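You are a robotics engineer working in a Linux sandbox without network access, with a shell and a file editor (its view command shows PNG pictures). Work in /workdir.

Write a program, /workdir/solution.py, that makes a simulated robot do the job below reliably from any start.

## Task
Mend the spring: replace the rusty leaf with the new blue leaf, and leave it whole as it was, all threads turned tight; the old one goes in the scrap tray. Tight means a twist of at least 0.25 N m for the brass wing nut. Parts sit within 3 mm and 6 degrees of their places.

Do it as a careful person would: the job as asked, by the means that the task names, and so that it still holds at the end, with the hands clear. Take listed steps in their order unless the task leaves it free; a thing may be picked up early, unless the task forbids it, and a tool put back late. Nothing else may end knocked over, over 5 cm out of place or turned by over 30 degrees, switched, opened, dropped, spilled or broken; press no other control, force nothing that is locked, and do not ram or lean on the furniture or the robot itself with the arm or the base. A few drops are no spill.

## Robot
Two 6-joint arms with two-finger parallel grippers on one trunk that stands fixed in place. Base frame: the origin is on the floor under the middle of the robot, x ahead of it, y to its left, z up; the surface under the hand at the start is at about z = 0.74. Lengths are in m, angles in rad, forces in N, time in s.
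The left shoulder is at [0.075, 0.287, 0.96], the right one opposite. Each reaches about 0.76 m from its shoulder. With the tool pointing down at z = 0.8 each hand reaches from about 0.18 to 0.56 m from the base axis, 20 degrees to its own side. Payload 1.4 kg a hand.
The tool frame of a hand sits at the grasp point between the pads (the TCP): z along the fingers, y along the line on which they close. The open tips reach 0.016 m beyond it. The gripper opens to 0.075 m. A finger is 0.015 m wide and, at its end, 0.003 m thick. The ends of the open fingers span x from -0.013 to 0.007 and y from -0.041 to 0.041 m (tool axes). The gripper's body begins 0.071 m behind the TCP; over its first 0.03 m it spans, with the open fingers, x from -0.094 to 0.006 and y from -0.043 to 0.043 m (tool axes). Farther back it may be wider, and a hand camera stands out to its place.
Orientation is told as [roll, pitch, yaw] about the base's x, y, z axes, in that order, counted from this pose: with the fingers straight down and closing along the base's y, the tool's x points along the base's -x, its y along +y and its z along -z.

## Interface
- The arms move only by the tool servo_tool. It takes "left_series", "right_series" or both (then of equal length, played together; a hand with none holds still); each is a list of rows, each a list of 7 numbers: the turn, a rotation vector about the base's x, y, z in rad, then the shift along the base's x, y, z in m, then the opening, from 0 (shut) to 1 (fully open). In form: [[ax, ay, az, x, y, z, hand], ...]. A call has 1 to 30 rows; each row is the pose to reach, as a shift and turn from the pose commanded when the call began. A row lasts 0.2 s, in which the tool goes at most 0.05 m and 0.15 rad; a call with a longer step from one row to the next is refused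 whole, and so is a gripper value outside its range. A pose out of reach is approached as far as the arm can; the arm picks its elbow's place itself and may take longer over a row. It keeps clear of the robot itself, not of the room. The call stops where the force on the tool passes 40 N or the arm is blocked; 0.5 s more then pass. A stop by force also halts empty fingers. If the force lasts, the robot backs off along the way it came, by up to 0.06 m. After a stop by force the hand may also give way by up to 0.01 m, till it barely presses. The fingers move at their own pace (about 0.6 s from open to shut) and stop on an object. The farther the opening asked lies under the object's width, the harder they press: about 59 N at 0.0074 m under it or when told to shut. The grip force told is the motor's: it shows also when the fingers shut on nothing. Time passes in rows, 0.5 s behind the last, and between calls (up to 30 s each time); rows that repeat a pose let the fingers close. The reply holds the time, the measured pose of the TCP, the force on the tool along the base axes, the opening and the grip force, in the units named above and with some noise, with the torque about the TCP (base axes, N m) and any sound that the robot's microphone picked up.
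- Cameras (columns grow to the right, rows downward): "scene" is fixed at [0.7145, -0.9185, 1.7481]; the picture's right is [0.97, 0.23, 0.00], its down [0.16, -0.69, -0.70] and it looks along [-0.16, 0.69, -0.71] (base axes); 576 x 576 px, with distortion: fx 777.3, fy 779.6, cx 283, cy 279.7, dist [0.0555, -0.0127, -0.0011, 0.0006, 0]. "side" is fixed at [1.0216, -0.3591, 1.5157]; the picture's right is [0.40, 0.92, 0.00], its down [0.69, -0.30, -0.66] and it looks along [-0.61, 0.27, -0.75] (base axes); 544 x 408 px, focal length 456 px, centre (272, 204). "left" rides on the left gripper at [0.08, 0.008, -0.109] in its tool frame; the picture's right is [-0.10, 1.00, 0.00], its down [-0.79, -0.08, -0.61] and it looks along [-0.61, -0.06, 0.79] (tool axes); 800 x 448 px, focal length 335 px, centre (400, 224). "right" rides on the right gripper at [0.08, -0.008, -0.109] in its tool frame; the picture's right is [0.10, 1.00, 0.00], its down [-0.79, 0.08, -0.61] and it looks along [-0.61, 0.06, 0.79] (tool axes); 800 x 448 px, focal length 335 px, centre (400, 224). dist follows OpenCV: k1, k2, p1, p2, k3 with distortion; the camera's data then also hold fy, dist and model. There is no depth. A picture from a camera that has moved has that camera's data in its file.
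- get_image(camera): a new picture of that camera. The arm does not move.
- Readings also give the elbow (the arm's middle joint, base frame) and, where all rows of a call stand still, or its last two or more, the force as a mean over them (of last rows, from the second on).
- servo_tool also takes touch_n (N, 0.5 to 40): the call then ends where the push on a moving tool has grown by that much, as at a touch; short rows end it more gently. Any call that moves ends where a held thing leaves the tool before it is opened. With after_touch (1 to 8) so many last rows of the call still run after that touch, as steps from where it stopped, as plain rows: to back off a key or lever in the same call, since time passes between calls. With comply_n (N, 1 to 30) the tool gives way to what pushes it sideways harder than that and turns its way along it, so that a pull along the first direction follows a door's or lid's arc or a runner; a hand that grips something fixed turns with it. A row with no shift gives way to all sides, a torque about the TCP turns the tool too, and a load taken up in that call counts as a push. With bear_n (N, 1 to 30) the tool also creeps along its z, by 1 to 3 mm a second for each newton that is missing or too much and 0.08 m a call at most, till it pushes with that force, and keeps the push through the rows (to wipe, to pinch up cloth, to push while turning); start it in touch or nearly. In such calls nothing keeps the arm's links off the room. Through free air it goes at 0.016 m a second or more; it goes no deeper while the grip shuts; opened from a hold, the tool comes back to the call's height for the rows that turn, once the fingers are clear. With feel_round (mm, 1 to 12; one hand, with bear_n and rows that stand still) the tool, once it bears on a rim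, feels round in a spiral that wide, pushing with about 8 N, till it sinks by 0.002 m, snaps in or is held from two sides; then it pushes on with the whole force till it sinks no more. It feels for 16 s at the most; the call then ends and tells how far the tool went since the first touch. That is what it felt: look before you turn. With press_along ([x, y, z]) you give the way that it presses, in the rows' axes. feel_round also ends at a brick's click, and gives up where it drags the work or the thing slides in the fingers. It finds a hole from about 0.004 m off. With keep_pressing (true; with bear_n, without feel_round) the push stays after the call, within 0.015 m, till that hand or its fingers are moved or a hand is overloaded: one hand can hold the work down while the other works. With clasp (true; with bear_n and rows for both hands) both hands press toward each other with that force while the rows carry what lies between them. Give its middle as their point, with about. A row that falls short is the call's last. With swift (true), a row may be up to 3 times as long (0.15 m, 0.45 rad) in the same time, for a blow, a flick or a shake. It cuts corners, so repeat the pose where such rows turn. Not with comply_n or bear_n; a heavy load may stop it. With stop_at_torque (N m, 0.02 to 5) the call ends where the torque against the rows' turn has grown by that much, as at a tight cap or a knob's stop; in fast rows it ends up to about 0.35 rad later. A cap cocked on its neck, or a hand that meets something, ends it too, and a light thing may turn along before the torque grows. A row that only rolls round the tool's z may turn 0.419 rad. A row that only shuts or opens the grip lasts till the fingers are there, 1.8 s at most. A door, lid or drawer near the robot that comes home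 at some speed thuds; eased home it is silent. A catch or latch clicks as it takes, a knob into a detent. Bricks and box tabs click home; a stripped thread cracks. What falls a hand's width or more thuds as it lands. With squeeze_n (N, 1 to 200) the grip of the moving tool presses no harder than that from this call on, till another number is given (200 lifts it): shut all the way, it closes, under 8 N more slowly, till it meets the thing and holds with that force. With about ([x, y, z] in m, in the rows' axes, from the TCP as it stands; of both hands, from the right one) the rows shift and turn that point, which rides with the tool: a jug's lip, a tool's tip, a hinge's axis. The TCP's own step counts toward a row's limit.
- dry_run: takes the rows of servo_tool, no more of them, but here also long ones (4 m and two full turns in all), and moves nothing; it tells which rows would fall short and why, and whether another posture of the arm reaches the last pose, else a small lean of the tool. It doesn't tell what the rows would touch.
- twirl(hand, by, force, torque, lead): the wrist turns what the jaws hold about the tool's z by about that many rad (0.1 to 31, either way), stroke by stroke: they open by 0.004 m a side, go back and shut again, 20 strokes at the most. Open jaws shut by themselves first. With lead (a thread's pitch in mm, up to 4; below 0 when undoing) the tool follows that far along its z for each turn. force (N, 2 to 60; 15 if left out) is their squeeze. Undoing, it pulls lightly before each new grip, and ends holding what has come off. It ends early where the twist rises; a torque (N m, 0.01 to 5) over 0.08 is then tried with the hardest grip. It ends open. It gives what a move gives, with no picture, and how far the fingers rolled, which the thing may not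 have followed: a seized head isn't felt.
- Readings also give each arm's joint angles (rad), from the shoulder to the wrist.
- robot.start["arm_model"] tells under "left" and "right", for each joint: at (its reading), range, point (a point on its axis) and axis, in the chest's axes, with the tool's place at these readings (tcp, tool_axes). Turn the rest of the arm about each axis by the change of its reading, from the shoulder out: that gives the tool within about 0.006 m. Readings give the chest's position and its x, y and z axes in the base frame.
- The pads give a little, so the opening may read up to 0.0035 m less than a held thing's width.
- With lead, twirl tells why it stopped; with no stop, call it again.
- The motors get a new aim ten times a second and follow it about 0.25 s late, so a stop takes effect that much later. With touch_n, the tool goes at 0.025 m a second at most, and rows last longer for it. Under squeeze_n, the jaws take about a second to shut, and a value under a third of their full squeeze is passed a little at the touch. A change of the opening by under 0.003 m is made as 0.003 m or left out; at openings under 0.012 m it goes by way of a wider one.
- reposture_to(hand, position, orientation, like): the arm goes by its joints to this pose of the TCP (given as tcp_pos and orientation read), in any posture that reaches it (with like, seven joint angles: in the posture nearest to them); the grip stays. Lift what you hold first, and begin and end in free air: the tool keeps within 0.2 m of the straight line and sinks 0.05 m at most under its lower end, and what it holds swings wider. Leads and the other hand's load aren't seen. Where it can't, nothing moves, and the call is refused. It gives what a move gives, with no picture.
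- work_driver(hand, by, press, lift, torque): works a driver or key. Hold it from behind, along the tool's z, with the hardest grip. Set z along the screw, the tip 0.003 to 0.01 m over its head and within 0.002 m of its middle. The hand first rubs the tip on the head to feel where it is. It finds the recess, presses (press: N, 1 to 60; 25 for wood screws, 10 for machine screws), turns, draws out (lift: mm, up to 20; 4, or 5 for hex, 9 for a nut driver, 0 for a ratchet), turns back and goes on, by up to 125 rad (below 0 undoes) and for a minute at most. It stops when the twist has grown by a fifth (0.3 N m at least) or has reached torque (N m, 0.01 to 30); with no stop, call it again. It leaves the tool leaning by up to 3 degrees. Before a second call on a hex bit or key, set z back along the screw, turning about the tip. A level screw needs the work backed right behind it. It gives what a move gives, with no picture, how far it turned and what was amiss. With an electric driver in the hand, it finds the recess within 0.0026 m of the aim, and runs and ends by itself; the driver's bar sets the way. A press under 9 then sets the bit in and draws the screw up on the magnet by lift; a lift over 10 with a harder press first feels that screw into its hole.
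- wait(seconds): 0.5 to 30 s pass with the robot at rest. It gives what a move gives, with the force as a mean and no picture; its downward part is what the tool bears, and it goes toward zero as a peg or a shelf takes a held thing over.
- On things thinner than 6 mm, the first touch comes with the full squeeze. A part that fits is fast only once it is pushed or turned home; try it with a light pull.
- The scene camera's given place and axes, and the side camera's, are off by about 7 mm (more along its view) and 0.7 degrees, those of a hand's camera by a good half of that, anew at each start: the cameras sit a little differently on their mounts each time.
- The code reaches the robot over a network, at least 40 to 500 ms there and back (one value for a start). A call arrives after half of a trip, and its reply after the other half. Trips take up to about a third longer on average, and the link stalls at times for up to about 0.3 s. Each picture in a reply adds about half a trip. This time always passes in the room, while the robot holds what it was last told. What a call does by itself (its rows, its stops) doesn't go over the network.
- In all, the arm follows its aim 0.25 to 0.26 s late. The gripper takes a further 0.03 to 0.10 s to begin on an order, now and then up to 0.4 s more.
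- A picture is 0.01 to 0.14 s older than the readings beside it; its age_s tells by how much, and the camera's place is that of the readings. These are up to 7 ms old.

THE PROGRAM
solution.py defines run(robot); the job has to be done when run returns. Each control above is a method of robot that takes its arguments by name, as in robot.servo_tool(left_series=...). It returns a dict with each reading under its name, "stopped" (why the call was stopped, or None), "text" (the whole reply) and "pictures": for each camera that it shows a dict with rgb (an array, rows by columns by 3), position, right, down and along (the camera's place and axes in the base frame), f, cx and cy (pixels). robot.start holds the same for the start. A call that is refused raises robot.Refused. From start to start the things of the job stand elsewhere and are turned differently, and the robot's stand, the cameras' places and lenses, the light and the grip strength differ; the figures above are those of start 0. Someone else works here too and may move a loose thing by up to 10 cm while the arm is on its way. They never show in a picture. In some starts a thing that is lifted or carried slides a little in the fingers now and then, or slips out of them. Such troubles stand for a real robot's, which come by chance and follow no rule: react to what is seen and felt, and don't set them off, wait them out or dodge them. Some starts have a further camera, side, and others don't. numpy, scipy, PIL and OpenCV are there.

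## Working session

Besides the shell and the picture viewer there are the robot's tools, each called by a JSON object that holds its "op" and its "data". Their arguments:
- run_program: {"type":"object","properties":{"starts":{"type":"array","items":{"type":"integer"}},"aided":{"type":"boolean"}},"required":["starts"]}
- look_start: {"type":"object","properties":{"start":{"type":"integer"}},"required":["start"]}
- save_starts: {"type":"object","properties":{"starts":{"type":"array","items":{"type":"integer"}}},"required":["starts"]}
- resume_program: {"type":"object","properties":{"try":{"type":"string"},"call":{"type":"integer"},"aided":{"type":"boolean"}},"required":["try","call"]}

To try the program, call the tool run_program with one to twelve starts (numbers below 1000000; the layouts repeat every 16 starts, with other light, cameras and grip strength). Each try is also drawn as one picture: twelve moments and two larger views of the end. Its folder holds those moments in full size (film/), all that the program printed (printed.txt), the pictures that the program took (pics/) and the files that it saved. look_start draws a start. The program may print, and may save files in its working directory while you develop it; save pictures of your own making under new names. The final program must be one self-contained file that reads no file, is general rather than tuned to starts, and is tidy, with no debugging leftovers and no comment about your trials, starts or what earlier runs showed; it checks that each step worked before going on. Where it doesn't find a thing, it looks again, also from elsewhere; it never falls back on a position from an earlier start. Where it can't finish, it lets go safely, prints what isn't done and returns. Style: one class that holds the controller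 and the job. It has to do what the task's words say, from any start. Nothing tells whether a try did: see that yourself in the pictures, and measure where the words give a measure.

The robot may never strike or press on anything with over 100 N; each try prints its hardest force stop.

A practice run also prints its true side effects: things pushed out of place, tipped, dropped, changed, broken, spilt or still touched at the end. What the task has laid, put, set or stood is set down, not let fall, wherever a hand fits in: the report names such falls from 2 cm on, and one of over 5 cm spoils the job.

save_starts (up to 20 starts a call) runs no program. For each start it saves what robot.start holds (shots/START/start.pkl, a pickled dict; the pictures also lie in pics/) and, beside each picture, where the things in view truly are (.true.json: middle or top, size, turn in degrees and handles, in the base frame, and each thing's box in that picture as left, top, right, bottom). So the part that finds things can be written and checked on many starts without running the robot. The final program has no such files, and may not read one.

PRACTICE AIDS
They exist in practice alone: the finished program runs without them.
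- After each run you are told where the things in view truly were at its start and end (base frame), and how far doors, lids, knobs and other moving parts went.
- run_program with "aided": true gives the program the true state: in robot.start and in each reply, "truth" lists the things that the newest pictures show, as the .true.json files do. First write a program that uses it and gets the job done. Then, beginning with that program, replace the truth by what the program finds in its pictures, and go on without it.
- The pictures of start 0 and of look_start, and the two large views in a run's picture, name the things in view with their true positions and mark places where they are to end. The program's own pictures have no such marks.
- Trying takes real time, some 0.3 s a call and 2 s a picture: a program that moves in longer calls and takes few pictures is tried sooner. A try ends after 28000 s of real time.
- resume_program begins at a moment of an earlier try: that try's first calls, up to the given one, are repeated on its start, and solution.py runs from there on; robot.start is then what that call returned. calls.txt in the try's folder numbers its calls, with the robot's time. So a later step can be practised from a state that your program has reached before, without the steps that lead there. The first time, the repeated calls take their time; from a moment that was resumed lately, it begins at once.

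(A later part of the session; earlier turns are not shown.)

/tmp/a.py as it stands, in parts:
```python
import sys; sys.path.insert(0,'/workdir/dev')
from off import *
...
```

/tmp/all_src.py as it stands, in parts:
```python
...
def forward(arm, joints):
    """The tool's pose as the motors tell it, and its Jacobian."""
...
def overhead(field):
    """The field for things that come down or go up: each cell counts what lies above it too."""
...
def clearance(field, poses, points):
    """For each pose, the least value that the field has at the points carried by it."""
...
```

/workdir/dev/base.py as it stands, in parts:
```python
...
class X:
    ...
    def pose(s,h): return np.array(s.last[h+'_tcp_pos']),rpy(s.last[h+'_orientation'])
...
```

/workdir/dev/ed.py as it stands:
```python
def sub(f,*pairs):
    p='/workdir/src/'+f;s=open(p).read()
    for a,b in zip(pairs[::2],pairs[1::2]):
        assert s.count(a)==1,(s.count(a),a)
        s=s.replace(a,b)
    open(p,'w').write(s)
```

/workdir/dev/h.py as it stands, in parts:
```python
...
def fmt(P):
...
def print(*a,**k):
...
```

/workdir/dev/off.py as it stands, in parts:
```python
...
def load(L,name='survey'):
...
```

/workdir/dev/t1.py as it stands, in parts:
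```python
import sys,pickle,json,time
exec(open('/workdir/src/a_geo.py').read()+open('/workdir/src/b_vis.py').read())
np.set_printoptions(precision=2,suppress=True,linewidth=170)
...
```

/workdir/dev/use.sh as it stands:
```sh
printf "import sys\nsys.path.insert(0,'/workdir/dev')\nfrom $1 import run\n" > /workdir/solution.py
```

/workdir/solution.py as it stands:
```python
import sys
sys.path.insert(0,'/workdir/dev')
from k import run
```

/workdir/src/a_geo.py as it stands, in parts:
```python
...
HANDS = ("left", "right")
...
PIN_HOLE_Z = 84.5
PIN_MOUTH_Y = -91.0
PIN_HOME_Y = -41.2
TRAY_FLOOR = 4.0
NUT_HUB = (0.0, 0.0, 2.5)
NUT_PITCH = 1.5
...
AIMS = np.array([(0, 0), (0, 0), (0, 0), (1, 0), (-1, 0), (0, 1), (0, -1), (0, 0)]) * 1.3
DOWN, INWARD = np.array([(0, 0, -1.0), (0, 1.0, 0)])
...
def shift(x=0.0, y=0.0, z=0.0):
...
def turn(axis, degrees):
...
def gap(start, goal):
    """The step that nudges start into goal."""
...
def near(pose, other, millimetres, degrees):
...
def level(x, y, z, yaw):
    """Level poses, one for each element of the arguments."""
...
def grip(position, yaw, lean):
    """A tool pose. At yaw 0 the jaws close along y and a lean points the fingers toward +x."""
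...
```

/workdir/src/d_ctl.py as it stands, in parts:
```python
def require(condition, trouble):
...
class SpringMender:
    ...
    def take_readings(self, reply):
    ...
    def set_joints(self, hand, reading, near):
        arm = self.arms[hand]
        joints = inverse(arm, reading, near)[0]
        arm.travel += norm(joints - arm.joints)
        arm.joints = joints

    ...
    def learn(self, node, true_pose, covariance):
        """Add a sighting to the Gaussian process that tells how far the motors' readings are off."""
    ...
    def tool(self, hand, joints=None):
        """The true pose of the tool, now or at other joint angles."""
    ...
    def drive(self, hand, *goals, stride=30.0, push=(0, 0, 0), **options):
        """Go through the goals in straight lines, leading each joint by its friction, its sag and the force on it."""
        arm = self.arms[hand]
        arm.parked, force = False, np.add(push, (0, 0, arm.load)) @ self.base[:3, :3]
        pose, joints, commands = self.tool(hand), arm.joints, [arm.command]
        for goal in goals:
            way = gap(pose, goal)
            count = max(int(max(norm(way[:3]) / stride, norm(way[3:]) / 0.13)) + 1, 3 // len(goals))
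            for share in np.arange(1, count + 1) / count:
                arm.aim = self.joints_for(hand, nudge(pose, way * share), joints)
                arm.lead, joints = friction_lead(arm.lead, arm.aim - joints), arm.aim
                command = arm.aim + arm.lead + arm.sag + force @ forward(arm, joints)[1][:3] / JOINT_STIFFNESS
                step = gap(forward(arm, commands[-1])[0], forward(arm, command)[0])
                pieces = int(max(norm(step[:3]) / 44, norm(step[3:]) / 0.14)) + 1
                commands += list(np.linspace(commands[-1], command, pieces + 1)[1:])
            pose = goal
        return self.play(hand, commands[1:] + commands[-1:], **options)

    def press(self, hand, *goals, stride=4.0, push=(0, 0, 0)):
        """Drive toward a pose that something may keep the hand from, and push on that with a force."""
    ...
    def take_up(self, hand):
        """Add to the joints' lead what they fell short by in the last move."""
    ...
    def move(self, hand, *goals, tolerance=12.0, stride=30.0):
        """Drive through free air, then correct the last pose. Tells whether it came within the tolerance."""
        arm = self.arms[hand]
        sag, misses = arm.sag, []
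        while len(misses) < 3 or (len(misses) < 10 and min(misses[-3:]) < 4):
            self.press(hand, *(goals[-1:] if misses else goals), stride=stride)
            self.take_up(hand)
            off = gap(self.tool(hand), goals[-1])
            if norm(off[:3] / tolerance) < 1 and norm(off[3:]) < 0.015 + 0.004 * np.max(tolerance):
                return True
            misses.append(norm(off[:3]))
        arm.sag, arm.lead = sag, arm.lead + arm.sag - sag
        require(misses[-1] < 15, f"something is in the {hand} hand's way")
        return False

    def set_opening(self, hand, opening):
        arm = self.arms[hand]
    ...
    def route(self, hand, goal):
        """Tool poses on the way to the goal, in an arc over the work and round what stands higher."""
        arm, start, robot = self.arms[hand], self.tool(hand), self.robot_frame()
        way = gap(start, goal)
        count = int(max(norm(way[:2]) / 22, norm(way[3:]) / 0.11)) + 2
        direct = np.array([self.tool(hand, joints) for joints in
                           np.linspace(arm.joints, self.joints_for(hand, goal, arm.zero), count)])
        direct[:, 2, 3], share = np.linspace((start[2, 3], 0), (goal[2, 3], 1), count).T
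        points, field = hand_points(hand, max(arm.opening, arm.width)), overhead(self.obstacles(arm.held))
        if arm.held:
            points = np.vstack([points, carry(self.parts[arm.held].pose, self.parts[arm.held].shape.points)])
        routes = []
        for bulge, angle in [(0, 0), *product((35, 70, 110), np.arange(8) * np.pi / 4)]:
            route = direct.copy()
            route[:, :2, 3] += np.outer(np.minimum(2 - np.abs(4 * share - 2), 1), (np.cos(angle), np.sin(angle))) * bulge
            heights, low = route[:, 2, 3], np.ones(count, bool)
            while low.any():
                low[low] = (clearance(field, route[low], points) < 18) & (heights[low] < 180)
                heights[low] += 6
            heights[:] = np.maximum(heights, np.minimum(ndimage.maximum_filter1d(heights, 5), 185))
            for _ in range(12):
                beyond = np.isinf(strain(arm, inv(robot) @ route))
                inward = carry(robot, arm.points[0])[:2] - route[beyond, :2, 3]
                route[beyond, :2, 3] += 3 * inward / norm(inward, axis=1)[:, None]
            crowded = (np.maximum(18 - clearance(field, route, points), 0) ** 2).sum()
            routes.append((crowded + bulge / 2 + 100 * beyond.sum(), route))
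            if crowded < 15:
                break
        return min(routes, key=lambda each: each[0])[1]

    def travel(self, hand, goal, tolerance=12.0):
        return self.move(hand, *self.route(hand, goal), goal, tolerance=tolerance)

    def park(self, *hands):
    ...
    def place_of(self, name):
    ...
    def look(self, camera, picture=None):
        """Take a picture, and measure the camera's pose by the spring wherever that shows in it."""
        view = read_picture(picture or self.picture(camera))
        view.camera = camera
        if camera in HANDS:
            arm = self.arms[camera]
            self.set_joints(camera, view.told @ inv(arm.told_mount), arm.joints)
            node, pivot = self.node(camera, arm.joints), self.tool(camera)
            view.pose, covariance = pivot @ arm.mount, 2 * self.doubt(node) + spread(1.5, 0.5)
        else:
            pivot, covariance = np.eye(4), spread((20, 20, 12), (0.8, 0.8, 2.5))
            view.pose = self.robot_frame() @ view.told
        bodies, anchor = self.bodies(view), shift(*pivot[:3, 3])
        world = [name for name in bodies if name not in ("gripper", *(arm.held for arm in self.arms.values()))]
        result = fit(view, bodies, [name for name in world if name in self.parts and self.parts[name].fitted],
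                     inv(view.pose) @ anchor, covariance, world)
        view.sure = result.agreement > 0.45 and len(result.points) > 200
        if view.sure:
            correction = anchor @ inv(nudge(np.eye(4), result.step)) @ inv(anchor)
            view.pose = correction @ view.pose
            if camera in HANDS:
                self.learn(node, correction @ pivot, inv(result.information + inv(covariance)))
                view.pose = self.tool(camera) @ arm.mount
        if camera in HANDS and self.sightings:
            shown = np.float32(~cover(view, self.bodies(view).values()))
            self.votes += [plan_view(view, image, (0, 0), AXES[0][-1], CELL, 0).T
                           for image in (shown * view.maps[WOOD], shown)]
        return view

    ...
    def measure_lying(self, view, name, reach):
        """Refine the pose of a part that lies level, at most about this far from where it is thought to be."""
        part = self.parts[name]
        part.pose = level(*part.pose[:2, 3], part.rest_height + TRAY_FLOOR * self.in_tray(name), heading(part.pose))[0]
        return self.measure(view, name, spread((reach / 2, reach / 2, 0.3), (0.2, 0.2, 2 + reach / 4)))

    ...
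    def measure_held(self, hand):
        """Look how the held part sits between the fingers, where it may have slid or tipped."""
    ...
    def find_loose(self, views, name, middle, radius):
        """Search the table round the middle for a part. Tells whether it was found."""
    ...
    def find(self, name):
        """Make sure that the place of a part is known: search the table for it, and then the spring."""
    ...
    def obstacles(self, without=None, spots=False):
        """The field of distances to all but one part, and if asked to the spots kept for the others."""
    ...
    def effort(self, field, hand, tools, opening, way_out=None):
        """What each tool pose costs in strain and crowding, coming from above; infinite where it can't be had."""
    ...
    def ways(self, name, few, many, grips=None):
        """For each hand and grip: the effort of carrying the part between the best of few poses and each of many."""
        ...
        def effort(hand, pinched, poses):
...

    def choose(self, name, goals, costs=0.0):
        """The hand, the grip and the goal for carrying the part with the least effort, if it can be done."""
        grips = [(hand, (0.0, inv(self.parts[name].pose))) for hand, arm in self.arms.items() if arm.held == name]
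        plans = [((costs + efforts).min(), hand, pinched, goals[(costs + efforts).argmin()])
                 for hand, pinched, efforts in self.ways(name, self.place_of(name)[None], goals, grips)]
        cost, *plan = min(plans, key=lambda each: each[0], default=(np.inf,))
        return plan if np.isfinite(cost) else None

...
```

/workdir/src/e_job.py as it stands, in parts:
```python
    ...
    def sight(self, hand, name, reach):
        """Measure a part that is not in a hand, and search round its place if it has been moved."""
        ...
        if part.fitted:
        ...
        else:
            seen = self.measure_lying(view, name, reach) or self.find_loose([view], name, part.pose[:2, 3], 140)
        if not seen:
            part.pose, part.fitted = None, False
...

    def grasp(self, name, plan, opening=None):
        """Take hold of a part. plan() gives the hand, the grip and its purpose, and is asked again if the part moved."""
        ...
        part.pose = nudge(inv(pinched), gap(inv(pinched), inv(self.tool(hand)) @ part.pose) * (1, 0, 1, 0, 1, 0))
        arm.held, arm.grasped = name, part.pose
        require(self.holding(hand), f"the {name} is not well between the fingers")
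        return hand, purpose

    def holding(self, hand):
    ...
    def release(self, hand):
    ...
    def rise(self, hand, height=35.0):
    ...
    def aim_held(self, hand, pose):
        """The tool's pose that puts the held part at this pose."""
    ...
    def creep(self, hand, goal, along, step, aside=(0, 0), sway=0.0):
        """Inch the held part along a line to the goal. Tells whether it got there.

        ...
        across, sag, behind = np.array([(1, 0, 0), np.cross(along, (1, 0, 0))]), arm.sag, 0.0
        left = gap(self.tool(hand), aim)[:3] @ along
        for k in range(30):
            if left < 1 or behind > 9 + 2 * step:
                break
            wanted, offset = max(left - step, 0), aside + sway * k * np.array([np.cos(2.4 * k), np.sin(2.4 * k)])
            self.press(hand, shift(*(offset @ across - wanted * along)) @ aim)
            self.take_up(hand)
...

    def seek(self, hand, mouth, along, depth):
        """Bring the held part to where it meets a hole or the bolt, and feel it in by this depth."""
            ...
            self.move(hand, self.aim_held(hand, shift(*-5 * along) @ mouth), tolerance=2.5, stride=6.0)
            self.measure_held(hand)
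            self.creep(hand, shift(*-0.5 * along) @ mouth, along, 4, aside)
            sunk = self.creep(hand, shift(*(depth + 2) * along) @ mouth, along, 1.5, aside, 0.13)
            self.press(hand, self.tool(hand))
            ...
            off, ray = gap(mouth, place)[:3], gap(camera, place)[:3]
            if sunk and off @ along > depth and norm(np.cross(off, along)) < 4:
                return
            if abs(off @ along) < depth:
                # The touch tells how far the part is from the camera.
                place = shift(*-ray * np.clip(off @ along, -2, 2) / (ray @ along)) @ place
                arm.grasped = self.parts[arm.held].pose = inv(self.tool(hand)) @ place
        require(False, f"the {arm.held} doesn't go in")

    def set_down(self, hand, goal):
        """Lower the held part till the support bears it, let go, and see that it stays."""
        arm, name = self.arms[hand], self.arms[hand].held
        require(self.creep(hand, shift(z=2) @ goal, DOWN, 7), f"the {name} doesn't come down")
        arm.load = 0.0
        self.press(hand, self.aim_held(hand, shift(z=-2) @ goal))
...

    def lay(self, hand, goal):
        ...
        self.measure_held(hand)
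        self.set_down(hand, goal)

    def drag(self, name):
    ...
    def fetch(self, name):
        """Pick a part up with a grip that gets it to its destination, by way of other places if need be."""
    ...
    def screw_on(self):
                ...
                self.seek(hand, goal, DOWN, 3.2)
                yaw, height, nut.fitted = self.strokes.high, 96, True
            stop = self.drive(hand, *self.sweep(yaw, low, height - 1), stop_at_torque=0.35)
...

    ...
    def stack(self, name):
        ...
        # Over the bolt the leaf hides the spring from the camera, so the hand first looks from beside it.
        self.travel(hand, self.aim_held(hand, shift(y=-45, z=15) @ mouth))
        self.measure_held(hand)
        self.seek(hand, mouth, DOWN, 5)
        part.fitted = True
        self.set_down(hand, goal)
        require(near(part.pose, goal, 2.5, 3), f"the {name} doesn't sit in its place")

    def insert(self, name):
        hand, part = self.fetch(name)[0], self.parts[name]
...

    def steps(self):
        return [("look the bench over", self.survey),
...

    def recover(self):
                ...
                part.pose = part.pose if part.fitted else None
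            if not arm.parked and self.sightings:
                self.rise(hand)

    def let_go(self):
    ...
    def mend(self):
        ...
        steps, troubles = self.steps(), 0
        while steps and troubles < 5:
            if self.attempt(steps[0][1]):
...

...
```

View /workdir/view/a.png

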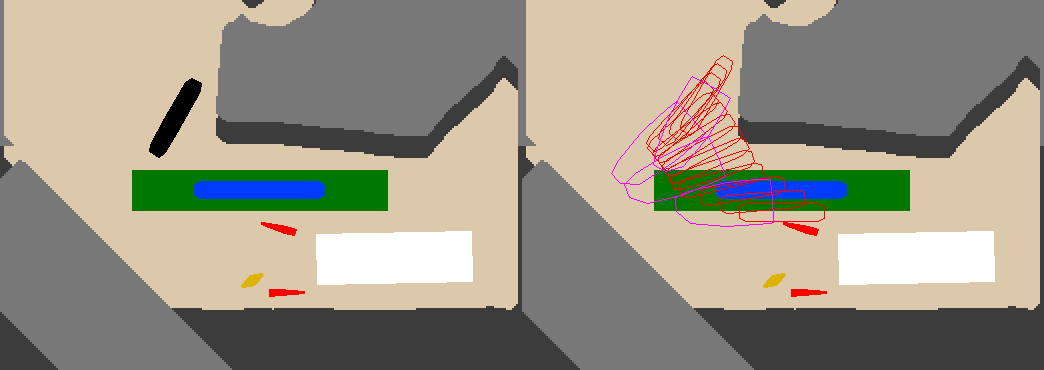

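```bash
cd /workdir; cat > /tmp/e.py <<'EOF'
import sys,re; sys.path.insert(0,'/workdir/dev')
from ed import sub
sub('a_geo.py','NUT_HUB = (0.0, 0.0, 2.5)','NUT_HUB = (0.0, 0.0, 4.0)')
sub('d_ctl.py',
'''            heights, low = route[:, 2, 3], np.ones(count, bool)
            while low.any():
                low[low] = (clearance(field, route[low], points) < 18) & (heights[low] < 180)
                heights[low] += 6
            heights[:] = np.maximum(heights, np.minimum(ndimage.maximum_filter1d(heights, 5), 185))
''','''            heights, low = route[:, 2, 3], np.ones(count, bool)
            enough = np.minimum(clearance(field, level(0, 0, np.maximum(180 - heights, 0), 0) @ route, points) - 1, 18)
            while low.any():
                low[low] = clearance(field, route[low], points) < enough[low]
                heights[low] += 6
            arch = np.minimum(np.maximum.accumulate(heights), np.maximum.accumulate(heights[::-1])[::-1])
            heights[:] = np.maximum(heights, np.minimum(ndimage.maximum_filter1d(arch, 5), 185))
''',
'''                step = gap(forward(arm, commands[-1])[0], forward(arm, command)[0])
''','''                command = np.clip(command, *arm.limits)
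                step = gap(forward(arm, commands[-1])[0], forward(arm, command)[0])
''',
'''        sag, misses = arm.sag, []
        while len(misses) < 3 or (len(misses) < 10 and min(misses[-3:]) < 4):
            self.press(hand, *(goals[-1:] if misses else goals), stride=stride)
            self.take_up(hand)
            off = gap(self.tool(hand), goals[-1])
            if norm(off[:3] / tolerance) < 1 and norm(off[3:]) < 0.015 + 0.004 * np.max(tolerance):
                return True
            misses.append(norm(off[:3]))
        arm.sag, arm.lead = sag, arm.lead + arm.sag - sag
''','''        sag, misses = arm.sag, []
        while len(misses) < 10:
            self.press(hand, *(goals[-1:] if misses else goals), stride=stride)
            off = gap(self.tool(hand), goals[-1])
            misses.append(norm(off[:3]))
            force = norm(np.add(self.reply[hand + "_force"], (0, 0, arm.load)))
            if force > 6 and len(misses) > 2 and min(misses[-3:]) > 4:
                arm.sag, arm.lead = sag, arm.lead + arm.sag - sag
                break
            self.take_up(hand)
            if norm(off[:3] / tolerance) < 1 and norm(off[3:]) < 0.015 + 0.004 * np.max(tolerance):
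                return
''',
'''        require(misses[-1] < 15, f"something is in the {hand} hand's way")
        return False
''','''        require(misses[-1] < 15, f"something is in the {hand} hand's way")
''',
'''Drive through free air, then correct the last pose. Tells whether it came within the tolerance.''','''Drive through free air, then correct the last pose till it is within the tolerance.''',
'''        return self.move(hand, *self.route''','''        self.move(hand, *self.route''',
'''self.learn(node, correction @ pivot, inv(result.information + inv(covariance)))''',
'''trust = min(len(result.points) / 600, 1) ** 2
                self.learn(node, correction @ pivot, inv(trust * result.information + inv(covariance)))''',
'''    def choose(self, name, goals, costs=0.0):''','''    def choose(self, name, goals, costs=0.0, start=None):''',
'''        plans = [((costs + efforts).min(), hand, pinched, goals[(costs + efforts).argmin()])
                 for hand, pinched, efforts in self.ways(name, self.place_of(name)[None], goals, grips)]
''','''        start = self.place_of(name) if start is None else start
        plans = [((costs + efforts).min(), hand, pinched, goals[(costs + efforts).argmin()])
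                 for hand, pinched, efforts in self.ways(name, start[None], goals, grips)]
''')
s=open('/workdir/src/e_job.py').read()
a=s.index('    def insert(');b=s.index('    def steps(')
s=s[:a]+'''    def push_home(self, hand):
        """Push a pin that is in the near hole on through the far one, at other angles if it misses that."""
        name = self.arms[hand].held
        home = self.parts[name].home
        for pitch, yaw in 2 * AIMS[2:]:
            goal = shift(home[0, 3], -20, PIN_HOLE_Z) @ turn("x", pitch) @ turn("z", yaw) @ shift(y=PIN_HOME_Y + 20)
            self.creep(hand, shift(y=-12) @ goal, INWARD, 7)
            self.creep(hand, goal, INWARD, 3, sway=0.13)
            self.press(hand, self.aim_held(hand, goal), push=8 * INWARD)
            if self.place_of(name)[1, 3] > PIN_HOME_Y - 2.5:
                break
            self.press(hand, self.aim_held(hand, shift(y=-16) @ goal))
        self.press(hand, self.aim_held(hand, home), push=3 * INWARD)
        self.release(hand)
        self.rise(hand)

    def inspect_pin(self, name):
        """Look at a pin from along the spring, where it shows how far it is in."""
        yaws, leans = np.array(list(product(range(-60, 241, 15), (0, 12, 25, 35)))).T
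        tools = np.array([shift(self.parts[name].home[0, 3], -30, 145) @ turn("z", yaw)
                          @ grip((-25 - 1.7 * lean, 0, 0), 0, lean) for yaw, lean in zip(yaws, leans)])
        field = overhead(self.obstacles())
        costs = np.array([self.effort(field, hand, tools, 60) + self.arms[hand].parked for hand in HANDS])
        which, best = np.unravel_index((costs + 8 * np.sin(np.radians(yaws)) ** 2 + leans / 30).argmin(), costs.shape)
        self.park(HANDS[1 - which])
        self.arms[HANDS[which]].opening = 60.0
        self.travel(HANDS[which], tools[best])
        self.sight(HANDS[which], name, 0)

    def insert(self, name):
        part = self.parts[name]
        mouth = shift(part.home[0, 3], PIN_MOUTH_Y, PIN_HOLE_Z)
        for _ in range(3):
            self.find(name)
            if part.fitted:
                hand = self.grasp(name, partial(self.choose, name, part.home[None], start=part.home))[0]
            else:
                hand = self.fetch(name)[0]
                self.travel(hand, self.aim_held(hand, shift(y=-14) @ mouth))
                self.seek(hand, mouth, INWARD, 7)
            self.push_home(hand)
            self.inspect_pin(name)
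            if near(part.pose, part.home, 1.8, 4.5):
                return
        require(near(part.pose, part.home, 2.8, 45), f"the {name} is not home")

'''+s[b:]
open('/workdir/src/e_job.py','w').write(s)
sub('e_job.py',
'''            seen = self.measure_lying(view, name, reach) or self.find_loose([view], name, part.pose[:2, 3], 140)
''','''            before = part.pose
            seen = self.measure_lying(view, name, reach) and near(before, part.pose, reach + 2, 90)
            seen = seen or self.find_loose([view], name, before[:2, 3], 140)
''',
'''        arm.held, arm.grasped = name, part.pose
''','''        arm.held, arm.grasped = name, part.pose
        if not self.holding(hand):
            self.take_readings(self.robot.wait(seconds=1.0))
''',
'''        left = gap(self.tool(hand), aim)[:3] @ along
        for k in range(30):''','''        left = wanted = gap(self.tool(hand), aim)[:3] @ along
        for k in range(30):''',
'''            wanted, offset = max(left - step, 0), aside + sway * k * np.array([np.cos(2.4 * k), np.sin(2.4 * k)])
''','''            wanted = max(min(left - step, wanted), 0)
            offset = aside + sway * k * np.array([np.cos(2.4 * k), np.sin(2.4 * k)])
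''',
'''        arm = self.arms[hand]
        for aside in AIMS:''','''        arm, part = self.arms[hand], self.parts[self.arms[hand].held]
        for aside in AIMS:''',
'''            self.measure_held(hand)
            self.creep(hand, shift(*-0.5''','''            self.measure_held(hand)
            in_hand = part.pose
            self.creep(hand, shift(*-0.5''',
'''and norm(np.cross(off, along)) < 4:
                return
''','''and norm(np.cross(off, along)) < 4:
                part.pose, part.fitted = in_hand, True
                return
''',
'arm.grasped = self.parts[arm.held].pose = inv','arm.grasped = part.pose = inv',
'''        require(self.creep(hand, shift(z=2) @ goal, DOWN, 7), f"the {name} doesn't come down")
''','''        self.creep(hand, shift(z=3) @ goal, DOWN, 6, sway=0.1)
        require(self.place_of(name)[2, 3] < goal[2, 3] + 16, f"the {name} doesn't come down")
''',
'''        part = self.parts[name]
        hand, way = self.grasp(''','''        part = self.parts[name]
        require(not part.fitted, f"no hand can get at the {name}")
        hand, way = self.grasp(''',
'yaw, height, nut.fitted = self.strokes.high, 96, True','yaw, height = self.strokes.high, 96',
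'''        part.fitted = True
        self.set_down(hand, goal)
        require(near(part.pose, goal, 2.5, 3)''','''        self.set_down(hand, goal)
        require(near(part.pose, goal, 4, 3)''',
'shift(y=-45, z=15) @ mouth','shift(y=-55, z=15) @ mouth',
'troubles < 5','troubles < 8',
'''            if not arm.parked and self.sightings:
                self.rise(hand)
''','''            if not arm.parked and self.sightings:
                self.drive(hand, shift(z=35) @ self.tool(hand), stride=10.0)
''')
EOF
python3 /tmp/e.py; python3 /tmp/a.py; cat > /tmp/b.py <<'EOF'
import sys; sys.path.insert(0,'/workdir/dev')
from off import *
for L in range(16):
    s=load(L);out=[]
    s.park=lambda *a:None;s.sight=lambda *a:None
    s.travel=lambda h,g:out.append((h,fmt(g)))
    for n in('left pin','right pin'): s.inspect_pin(n)
    print(L,out)
EOF
python3 /tmp/b.py | sort -k2 | uniq -f1 | cut -c1-150
```

```text
left (-8.2 0.0 7.4 | 180.0 40.0 180.0) (0.0 0.0 92.0 | 0.0 0.0 0.0)
0.18356680870056152
[[-155.0, 182.0, 66.0], [-172.0, 169.0, 73.0], [-191.0, 156.0, 79.0], [-209.0, 141.0, 85.0], [-204.0, 126.0, 128.0], [-190.0, 110.0, 128.0], [-178.0, 92.0, 128.0], [-166.0, 75.0, 135.0], [-156.0, 56.0, 135.0], [-146.0, 37.0, 148.0], [-129.0, 17.0, 148.0], [-88.0, -3.0, 148.0], [-47.0, -24.0, 148.0], [-8.0, -45.0, 148.0]] [11. 22. 24. 24. 24. 22. 19. 24. 23. 24. 24. 22. 23. 24.]
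0 [('left', '(-133.0 -30.0 145.0 | 180.0 0.0 180.0)'), ('left', '(23.5 -30.0 145.0 | 180.0 35.0 180.0)')]
1 [('left', '(-133.0 -30.0 145.0 | 180.0 0.0 180.0)'), ('left', '(40.5 -30.0 145.0 | 180.0 25.0 180.0)')]
11 [('left', '(-133.0 -30.0 145.0 | 180.0 0.0 180.0)'), ('left', '(62.6 -30.0 145.0 | 180.0 12.0 180.0)')]
```

```bash
cd /workdir; rm -rf runs/02[3-9]_*/m_*.pkl runs/03[01]_*/m_*.pkl; df -h /workdir | tail -1; sh dev/use.sh k
```

```text
/dev/vda        252G  3.8G   78G   5% /
```

{"op": "run_program", "data": {"starts": [210,211,215,217,218,219,220,223]}}

```text
start 210: the program ran to its end; ended at 1058 s after 503 calls; force stops 0; side effects: none; picture: runs/033_start210/film.png
truly, at the start (base frame, m): long black leaf middle [0.399, 0.188, 0.804], turned -45.0 degrees; blue leaf middle [0.267, 0.146, 0.749], turned -37.0 degrees; short black leaf middle [0.399, 0.188, 0.826], turned -45.0 degrees; red clip pin middle [0.318, 0.259, 0.824], turned -45.0 degrees; red clip pin middle [0.471, 0.107, 0.824], turned -45.0 degrees; brass wing nut middle [0.399, 0.188, 0.844], turned -45.0 degrees; rusty leaf middle [0.399, 0.188, 0.815], turned -45.0 degrees; scrap top [0.495, -0.099, 0.744], turned -45.0 degrees; leaflet middle [0.5, 0.343, 0.873], turned -56.0 degrees; scrap tray middle [0.495, -0.099, 0.752], turned -45.0 degrees
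truly, at the end (base frame, m): long black leaf middle [0.399, 0.188, 0.804], turned -45.0 degrees; blue leaf middle [0.399, 0.187, 0.815], turned -45.0 degrees; short black leaf middle [0.399, 0.187, 0.826], turned -45.0 degrees; red clip pin middle [0.318, 0.259, 0.824], turned -44.0 degrees; red clip pin middle [0.471, 0.107, 0.824], turned -45.0 degrees; brass wing nut middle [0.399, 0.188, 0.844], turned 36.0 degrees; rusty leaf middle [0.484, -0.091, 0.753], turned -45.0 degrees; scrap top [0.495, -0.099, 0.744], turned -45.0 degrees; leaflet middle [0.5, 0.343, 0.873], turned -56.0 degrees; scrap tray middle [0.495, -0.099, 0.752], turned -45.0 degrees
0:#13 1:#26 2:#40 3:#55 4:#169 5:#184 6:#202 7:#233 8:#261 9:#393 10:#456 11:#502 12:#503 t=1058 real=1057

start 211: the program ran to its end; ended at 615 s after 284 calls; force stops 1, the hardest at 40 N; side effects: none; picture: runs/033_start211/film.png
truly, at the start (base frame, m): long black leaf middle [0.47, 0.258, 0.804], turned -45.0 degrees; blue leaf middle [0.209, 0.439, 0.749], turned -51.0 degrees; short black leaf middle [0.47, 0.258, 0.826], turned -45.0 degrees; red clip pin middle [0.389, 0.33, 0.824], turned -45.0 degrees; red clip pin middle [0.542, 0.177, 0.824], turned -45.0 degrees; brass wing nut middle [0.47, 0.258, 0.844], turned -45.0 degrees; rusty leaf middle [0.47, 0.258, 0.815], turned -45.0 degrees; scrap top [0.566, -0.028, 0.744], turned -45.0 degrees; scrap tray middle [0.566, -0.028, 0.752], turned -45.0 degrees; leaflet middle [0.561, 0.487, 0.873], turned -66.0 degrees
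truly, at the end (base frame, m): long black leaf middle [0.47, 0.258, 0.804], turned -45.0 degrees; blue leaf middle [0.209, 0.439, 0.749], turned -51.0 degrees; short black leaf middle [0.371, 0.22, 0.746], turned -46.0 degrees; red clip pin middle [0.28, 0.221, 0.747], turned -165.0 degrees; red clip pin middle [0.444, 0.115, 0.747], turned -60.0 degrees; brass wing nut middle [0.351, 0.159, 0.752], turned -16.0 degrees; rusty leaf middle [0.554, -0.017, 0.753], turned -44.0 degrees; scrap top [0.566, -0.028, 0.744], turned -45.0 degrees; leaflet middle [0.561, 0.487, 0.873], turned -66.0 degrees
0:#13 1:#13 2:#27 3:#43 4:#158 5:#174 [#197 the rusty leaf is not where it was] [#211 the rusty leaf is nowhere to be seen] [#224 the rusty leaf is nowhere to be seen] [#237 the rusty leaf is nowhere to be seen] [#243 the left hand fell short] [#257 the rusty leaf is nowhere to be seen] [#270 the rusty leaf is nowhere to be seen] [#283 the rusty leaf is nowhere to be seen] t=615 real=727

start 215: the program ran to its end; ended at 883 s after 394 calls; force stops 0; side effects: none; picture: runs/033_start215/film.png
truly, at the start (base frame, m): long black leaf middle [0.435, 0.152, 0.804], turned -45.0 degrees; blue leaf middle [0.343, 0.187, 0.749], turned -132.0 degrees; short black leaf middle [0.435, 0.152, 0.826], turned -45.0 degrees; red clip pin middle [0.354, 0.224, 0.824], turned -45.0 degrees; red clip pin middle [0.507, 0.071, 0.824], turned -45.0 degrees; brass wing nut middle [0.435, 0.152, 0.844], turned -45.0 degrees; rusty leaf middle [0.435, 0.152, 0.815], turned -45.0 degrees; scrap top [0.53, -0.134, 0.744], turned -45.0 degrees; scrap tray middle [0.53, -0.134, 0.752], turned -45.0 degrees; leaflet middle [0.614, 0.338, 0.873], turned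 -46.0 degrees
truly, at the end (base frame, m): long black leaf middle [0.435, 0.152, 0.804], turned -45.0 degrees; blue leaf middle [0.435, 0.152, 0.815], turned -45.0 degrees; short black leaf middle [0.435, 0.151, 0.826], turned -45.0 degrees; red clip pin middle [0.355, 0.378, 0.747], turned -60.0 degrees; red clip pin middle [0.397, 0.013, 0.747], turned -75.0 degrees; brass wing nut middle [0.357, 0.098, 0.749], turned 40.0 degrees; rusty leaf middle [0.518, -0.124, 0.753], turned -45.0 degrees; scrap top [0.53, -0.134, 0.744], turned -45.0 degrees; leaflet middle [0.614, 0.338, 0.873], turned -46.0 degrees; scrap tray middle [0.53, -0.134, 0.752], turned -45.0 degrees
0:#13 1:#27 2:#41 3:#57 4:#172 5:#188 6:#205 7:#235 8:#274 [#281 stopped in row 8 (left hand): the held thing left the tool; the commanded pose is now the ] [#298 the nut is not where it was] [#314 the nut is not where it was] [#330 the nut is not where it was] [#344 the nut is nowhere to be seen] [#359 the nut is not where it was] [#375 the nut is not where it was] [#391 the nut is not where it was] t=883 real=935

start 217: the program ran to its end; ended at 1453 s after 625 calls; force stops 0; side effects: none; picture: runs/033_start217/film.png
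truly, at the start (base frame, m): long black leaf middle [0.47, 0.117, 0.804], turned -45.0 degrees; blue leaf middle [0.263, 0.12, 0.749], turned -48.0 degrees; short black leaf middle [0.47, 0.117, 0.826], turned -45.0 degrees; red clip pin middle [0.389, 0.189, 0.824], turned -45.0 degrees; red clip pin middle [0.542, 0.036, 0.824], turned -45.0 degrees; brass wing nut middle [0.47, 0.117, 0.844], turned -45.0 degrees; rusty leaf middle [0.47, 0.117, 0.815], turned -45.0 degrees; scrap top [0.566, -0.169, 0.744], turned -45.0 degrees; leaflet middle [0.58, 0.308, 0.873], turned -25.0 degrees; scrap tray middle [0.566, -0.169, 0.752], turned -45.0 degrees
truly, at the end (base frame, m): long black leaf middle [0.47, 0.117, 0.804], turned -45.0 degrees; blue leaf middle [0.47, 0.118, 0.815], turned -45.0 degrees; short black leaf middle [0.469, 0.117, 0.826], turned -45.0 degrees; red clip pin middle [0.389, 0.188, 0.824], turned -45.0 degrees; red clip pin middle [0.542, 0.036, 0.824], turned -45.0 degrees; brass wing nut middle [0.47, 0.117, 0.844], turned 33.0 degrees; rusty leaf middle [0.552, -0.161, 0.753], turned 139.0 degrees; scrap top [0.566, -0.169, 0.744], turned -45.0 degrees; leaflet middle [0.58, 0.308, 0.873], turned -25.0 degrees; scrap tray middle [0.566, -0.169, 0.752], turned -45.0 degrees
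0:#13 1:#26 2:#42 3:#58 4:#192 5:#209 6:#254 [#259 no hand can get at the blue leaf] 7:#307 8:#392 9:#530 10:#575 11:#624 12:#625 t=1453 real=1207

start 218: the program ran to its end; ended at 107 s after 49 calls; force stops 0; side effects: none; picture: runs/033_start218/film.png
truly, at the start (base frame, m): long black leaf middle [0.47, 0.046, 0.804], turned -45.0 degrees; blue leaf middle [0.259, 0.111, 0.749], turned -38.0 degrees; short black leaf middle [0.47, 0.046, 0.826], turned -45.0 degrees; red clip pin middle [0.389, 0.118, 0.824], turned -45.0 degrees; red clip pin middle [0.542, -0.035, 0.824], turned -45.0 degrees; brass wing nut middle [0.47, 0.046, 0.844], turned -45.0 degrees; rusty leaf middle [0.47, 0.046, 0.815], turned -45.0 degrees; scrap top [0.566, -0.24, 0.744], turned -45.0 degrees; scrap tray middle [0.566, -0.24, 0.752], turned -45.0 degrees; leaflet middle [0.594, 0.259, 0.873], turned -45.0 degrees
truly, at the end (base frame, m): long black leaf middle [0.47, 0.046, 0.804], turned -45.0 degrees; blue leaf middle [0.273, 0.067, 0.749], turned -57.0 degrees; short black leaf middle [0.47, 0.046, 0.826], turned -45.0 degrees; red clip pin middle [0.389, 0.118, 0.824], turned -45.0 degrees; red clip pin middle [0.542, -0.035, 0.824], turned -45.0 degrees; brass wing nut middle [0.47, 0.046, 0.844], turned -45.0 degrees; rusty leaf middle [0.47, 0.046, 0.815], turned -45.0 degrees; scrap top [0.566, -0.24, 0.744], turned -45.0 degrees; leaflet middle [0.594, 0.259, 0.873], turned -45.0 degrees; scrap tray middle [0.566, -0.24, 0.752], turned -45.0 degrees
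0:#13 [#18 the right hand fell short] [#34 there is no room to turn the nut] [#36 there is no room to turn the nut] [#38 there is no room to turn the nut] [#40 there is no room to turn the nut] [#42 there is no room to turn the nut] [#44 there is no room to turn the nut] [#46 there is no room to turn the nut] t=107 real=157

start 219: the program ran to its end; ended at 1194 s after 552 calls; force stops 0; side effects: none; picture: runs/033_start219/film.png
truly, at the start (base frame, m): long black leaf middle [0.4, 0.258, 0.804], turned -45.0 degrees; blue leaf middle [0.169, 0.404, 0.749], turned -62.0 degrees; short black leaf middle [0.4, 0.258, 0.826], turned -45.0 degrees; red clip pin middle [0.318, 0.33, 0.824], turned -45.0 degrees; red clip pin middle [0.471, 0.177, 0.824], turned -45.0 degrees; brass wing nut middle [0.4, 0.258, 0.844], turned -45.0 degrees; rusty leaf middle [0.4, 0.258, 0.815], turned -45.0 degrees; scrap top [0.422, 0.081, 0.744], turned -43.0 degrees; leaflet middle [0.491, 0.47, 0.873], turned -65.0 degrees; scrap tray middle [0.422, 0.081, 0.752], turned -43.0 degrees
truly, at the end (base frame, m): long black leaf middle [0.4, 0.258, 0.804], turned -45.0 degrees; blue leaf middle [0.399, 0.259, 0.815], turned -45.0 degrees; short black leaf middle [0.4, 0.258, 0.826], turned -45.0 degrees; red clip pin middle [0.318, 0.33, 0.824], turned -45.0 degrees; red clip pin middle [0.471, 0.177, 0.824], turned -45.0 degrees; brass wing nut middle [0.4, 0.258, 0.844], turned 56.0 degrees; rusty leaf middle [0.412, 0.089, 0.753], turned -42.0 degrees; scrap top [0.422, 0.081, 0.744], turned -42.0 degrees; leaflet middle [0.491, 0.47, 0.873], turned -65.0 degrees; scrap tray middle [0.422, 0.081, 0.752], turned -42.0 degrees
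0:#13 1:#28 2:#42 3:#56 4:#171 5:#187 6:#205 7:#254 8:#349 9:#475 10:#515 11:#551 12:#552 t=1194 real=1099

start 220: the program ran to its end; ended at 1090 s after 496 calls; force stops 0; side effects: none; picture: runs/033_start220/film.png
truly, at the start (base frame, m): long black leaf middle [0.435, 0.152, 0.804], turned -45.0 degrees; blue leaf middle [0.264, 0.213, 0.749], turned -48.0 degrees; short black leaf middle [0.435, 0.152, 0.826], turned -45.0 degrees; red clip pin middle [0.354, 0.224, 0.824], turned -45.0 degrees; red clip pin middle [0.507, 0.071, 0.824], turned -45.0 degrees; brass wing nut middle [0.435, 0.152, 0.844], turned -45.0 degrees; rusty leaf middle [0.435, 0.152, 0.815], turned -45.0 degrees; scrap top [0.53, -0.134, 0.744], turned -45.0 degrees; scrap tray middle [0.53, -0.134, 0.752], turned -45.0 degrees; leaflet middle [0.626, 0.35, 0.873], turned -53.0 degrees
truly, at the end (base frame, m): long black leaf middle [0.435, 0.152, 0.804], turned -45.0 degrees; blue leaf middle [0.434, 0.152, 0.815], turned -45.0 degrees; short black leaf middle [0.434, 0.152, 0.826], turned -45.0 degrees; red clip pin middle [0.354, 0.224, 0.824], turned -45.0 degrees; red clip pin middle [0.506, 0.071, 0.824], turned -45.0 degrees; brass wing nut middle [0.435, 0.152, 0.844], turned 38.0 degrees; rusty leaf middle [0.528, -0.132, 0.753], turned -44.0 degrees; scrap top [0.53, -0.134, 0.744], turned -45.0 degrees; leaflet middle [0.626, 0.35, 0.873], turned -53.0 degrees; scrap tray middle [0.53, -0.134, 0.752], turned -45.0 degrees
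0:#13 1:#13 2:#27 3:#42 4:#156 5:#175 6:#194 7:#221 8:#268 9:#399 10:#454 11:#495 12:#496 t=1090 real=1073

start 223: the program ran to its end; ended at 1275 s after 608 calls; force stops 0; side effects: none; picture: runs/033_start223/film.png
truly, at the start (base frame, m): long black leaf middle [0.47, 0.046, 0.804], turned -45.0 degrees; blue leaf middle [0.305, 0.108, 0.749], turned -49.0 degrees; short black leaf middle [0.47, 0.046, 0.826], turned -45.0 degrees; red clip pin middle [0.389, 0.118, 0.824], turned -45.0 degrees; red clip pin middle [0.542, -0.035, 0.824], turned -45.0 degrees; brass wing nut middle [0.47, 0.046, 0.844], turned -45.0 degrees; rusty leaf middle [0.47, 0.046, 0.815], turned -45.0 degrees; scrap top [0.566, -0.24, 0.744], turned -45.0 degrees; scrap tray middle [0.566, -0.24, 0.752], turned -45.0 degrees
truly, at the end (base frame, m): long black leaf middle [0.47, 0.046, 0.804], turned -45.0 degrees; blue leaf middle [0.47, 0.046, 0.815], turned -45.0 degrees; short black leaf middle [0.47, 0.047, 0.826], turned -45.0 degrees; red clip pin middle [0.389, 0.118, 0.824], turned -45.0 degrees; red clip pin middle [0.542, -0.035, 0.824], turned -45.0 degrees; brass wing nut middle [0.47, 0.046, 0.844], turned 29.0 degrees; rusty leaf middle [0.552, -0.229, 0.753], turned -41.0 degrees; scrap top [0.566, -0.24, 0.744], turned -45.0 degrees; scrap tray middle [0.566, -0.24, 0.752], turned -45.0 degrees; leaflet middle [0.627, 0.167, 0.873], turned -42.0 degrees
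0:#13 1:#13 2:#30 3:#45 [#174 stopped in row 8 (left hand): the held thing left the tool; the commanded pose is now the ] 4:#189 5:#207 6:#244 7:#296 8:#327 9:#517 10:#563 11:#607 12:#608 t=1274 real=1180
```

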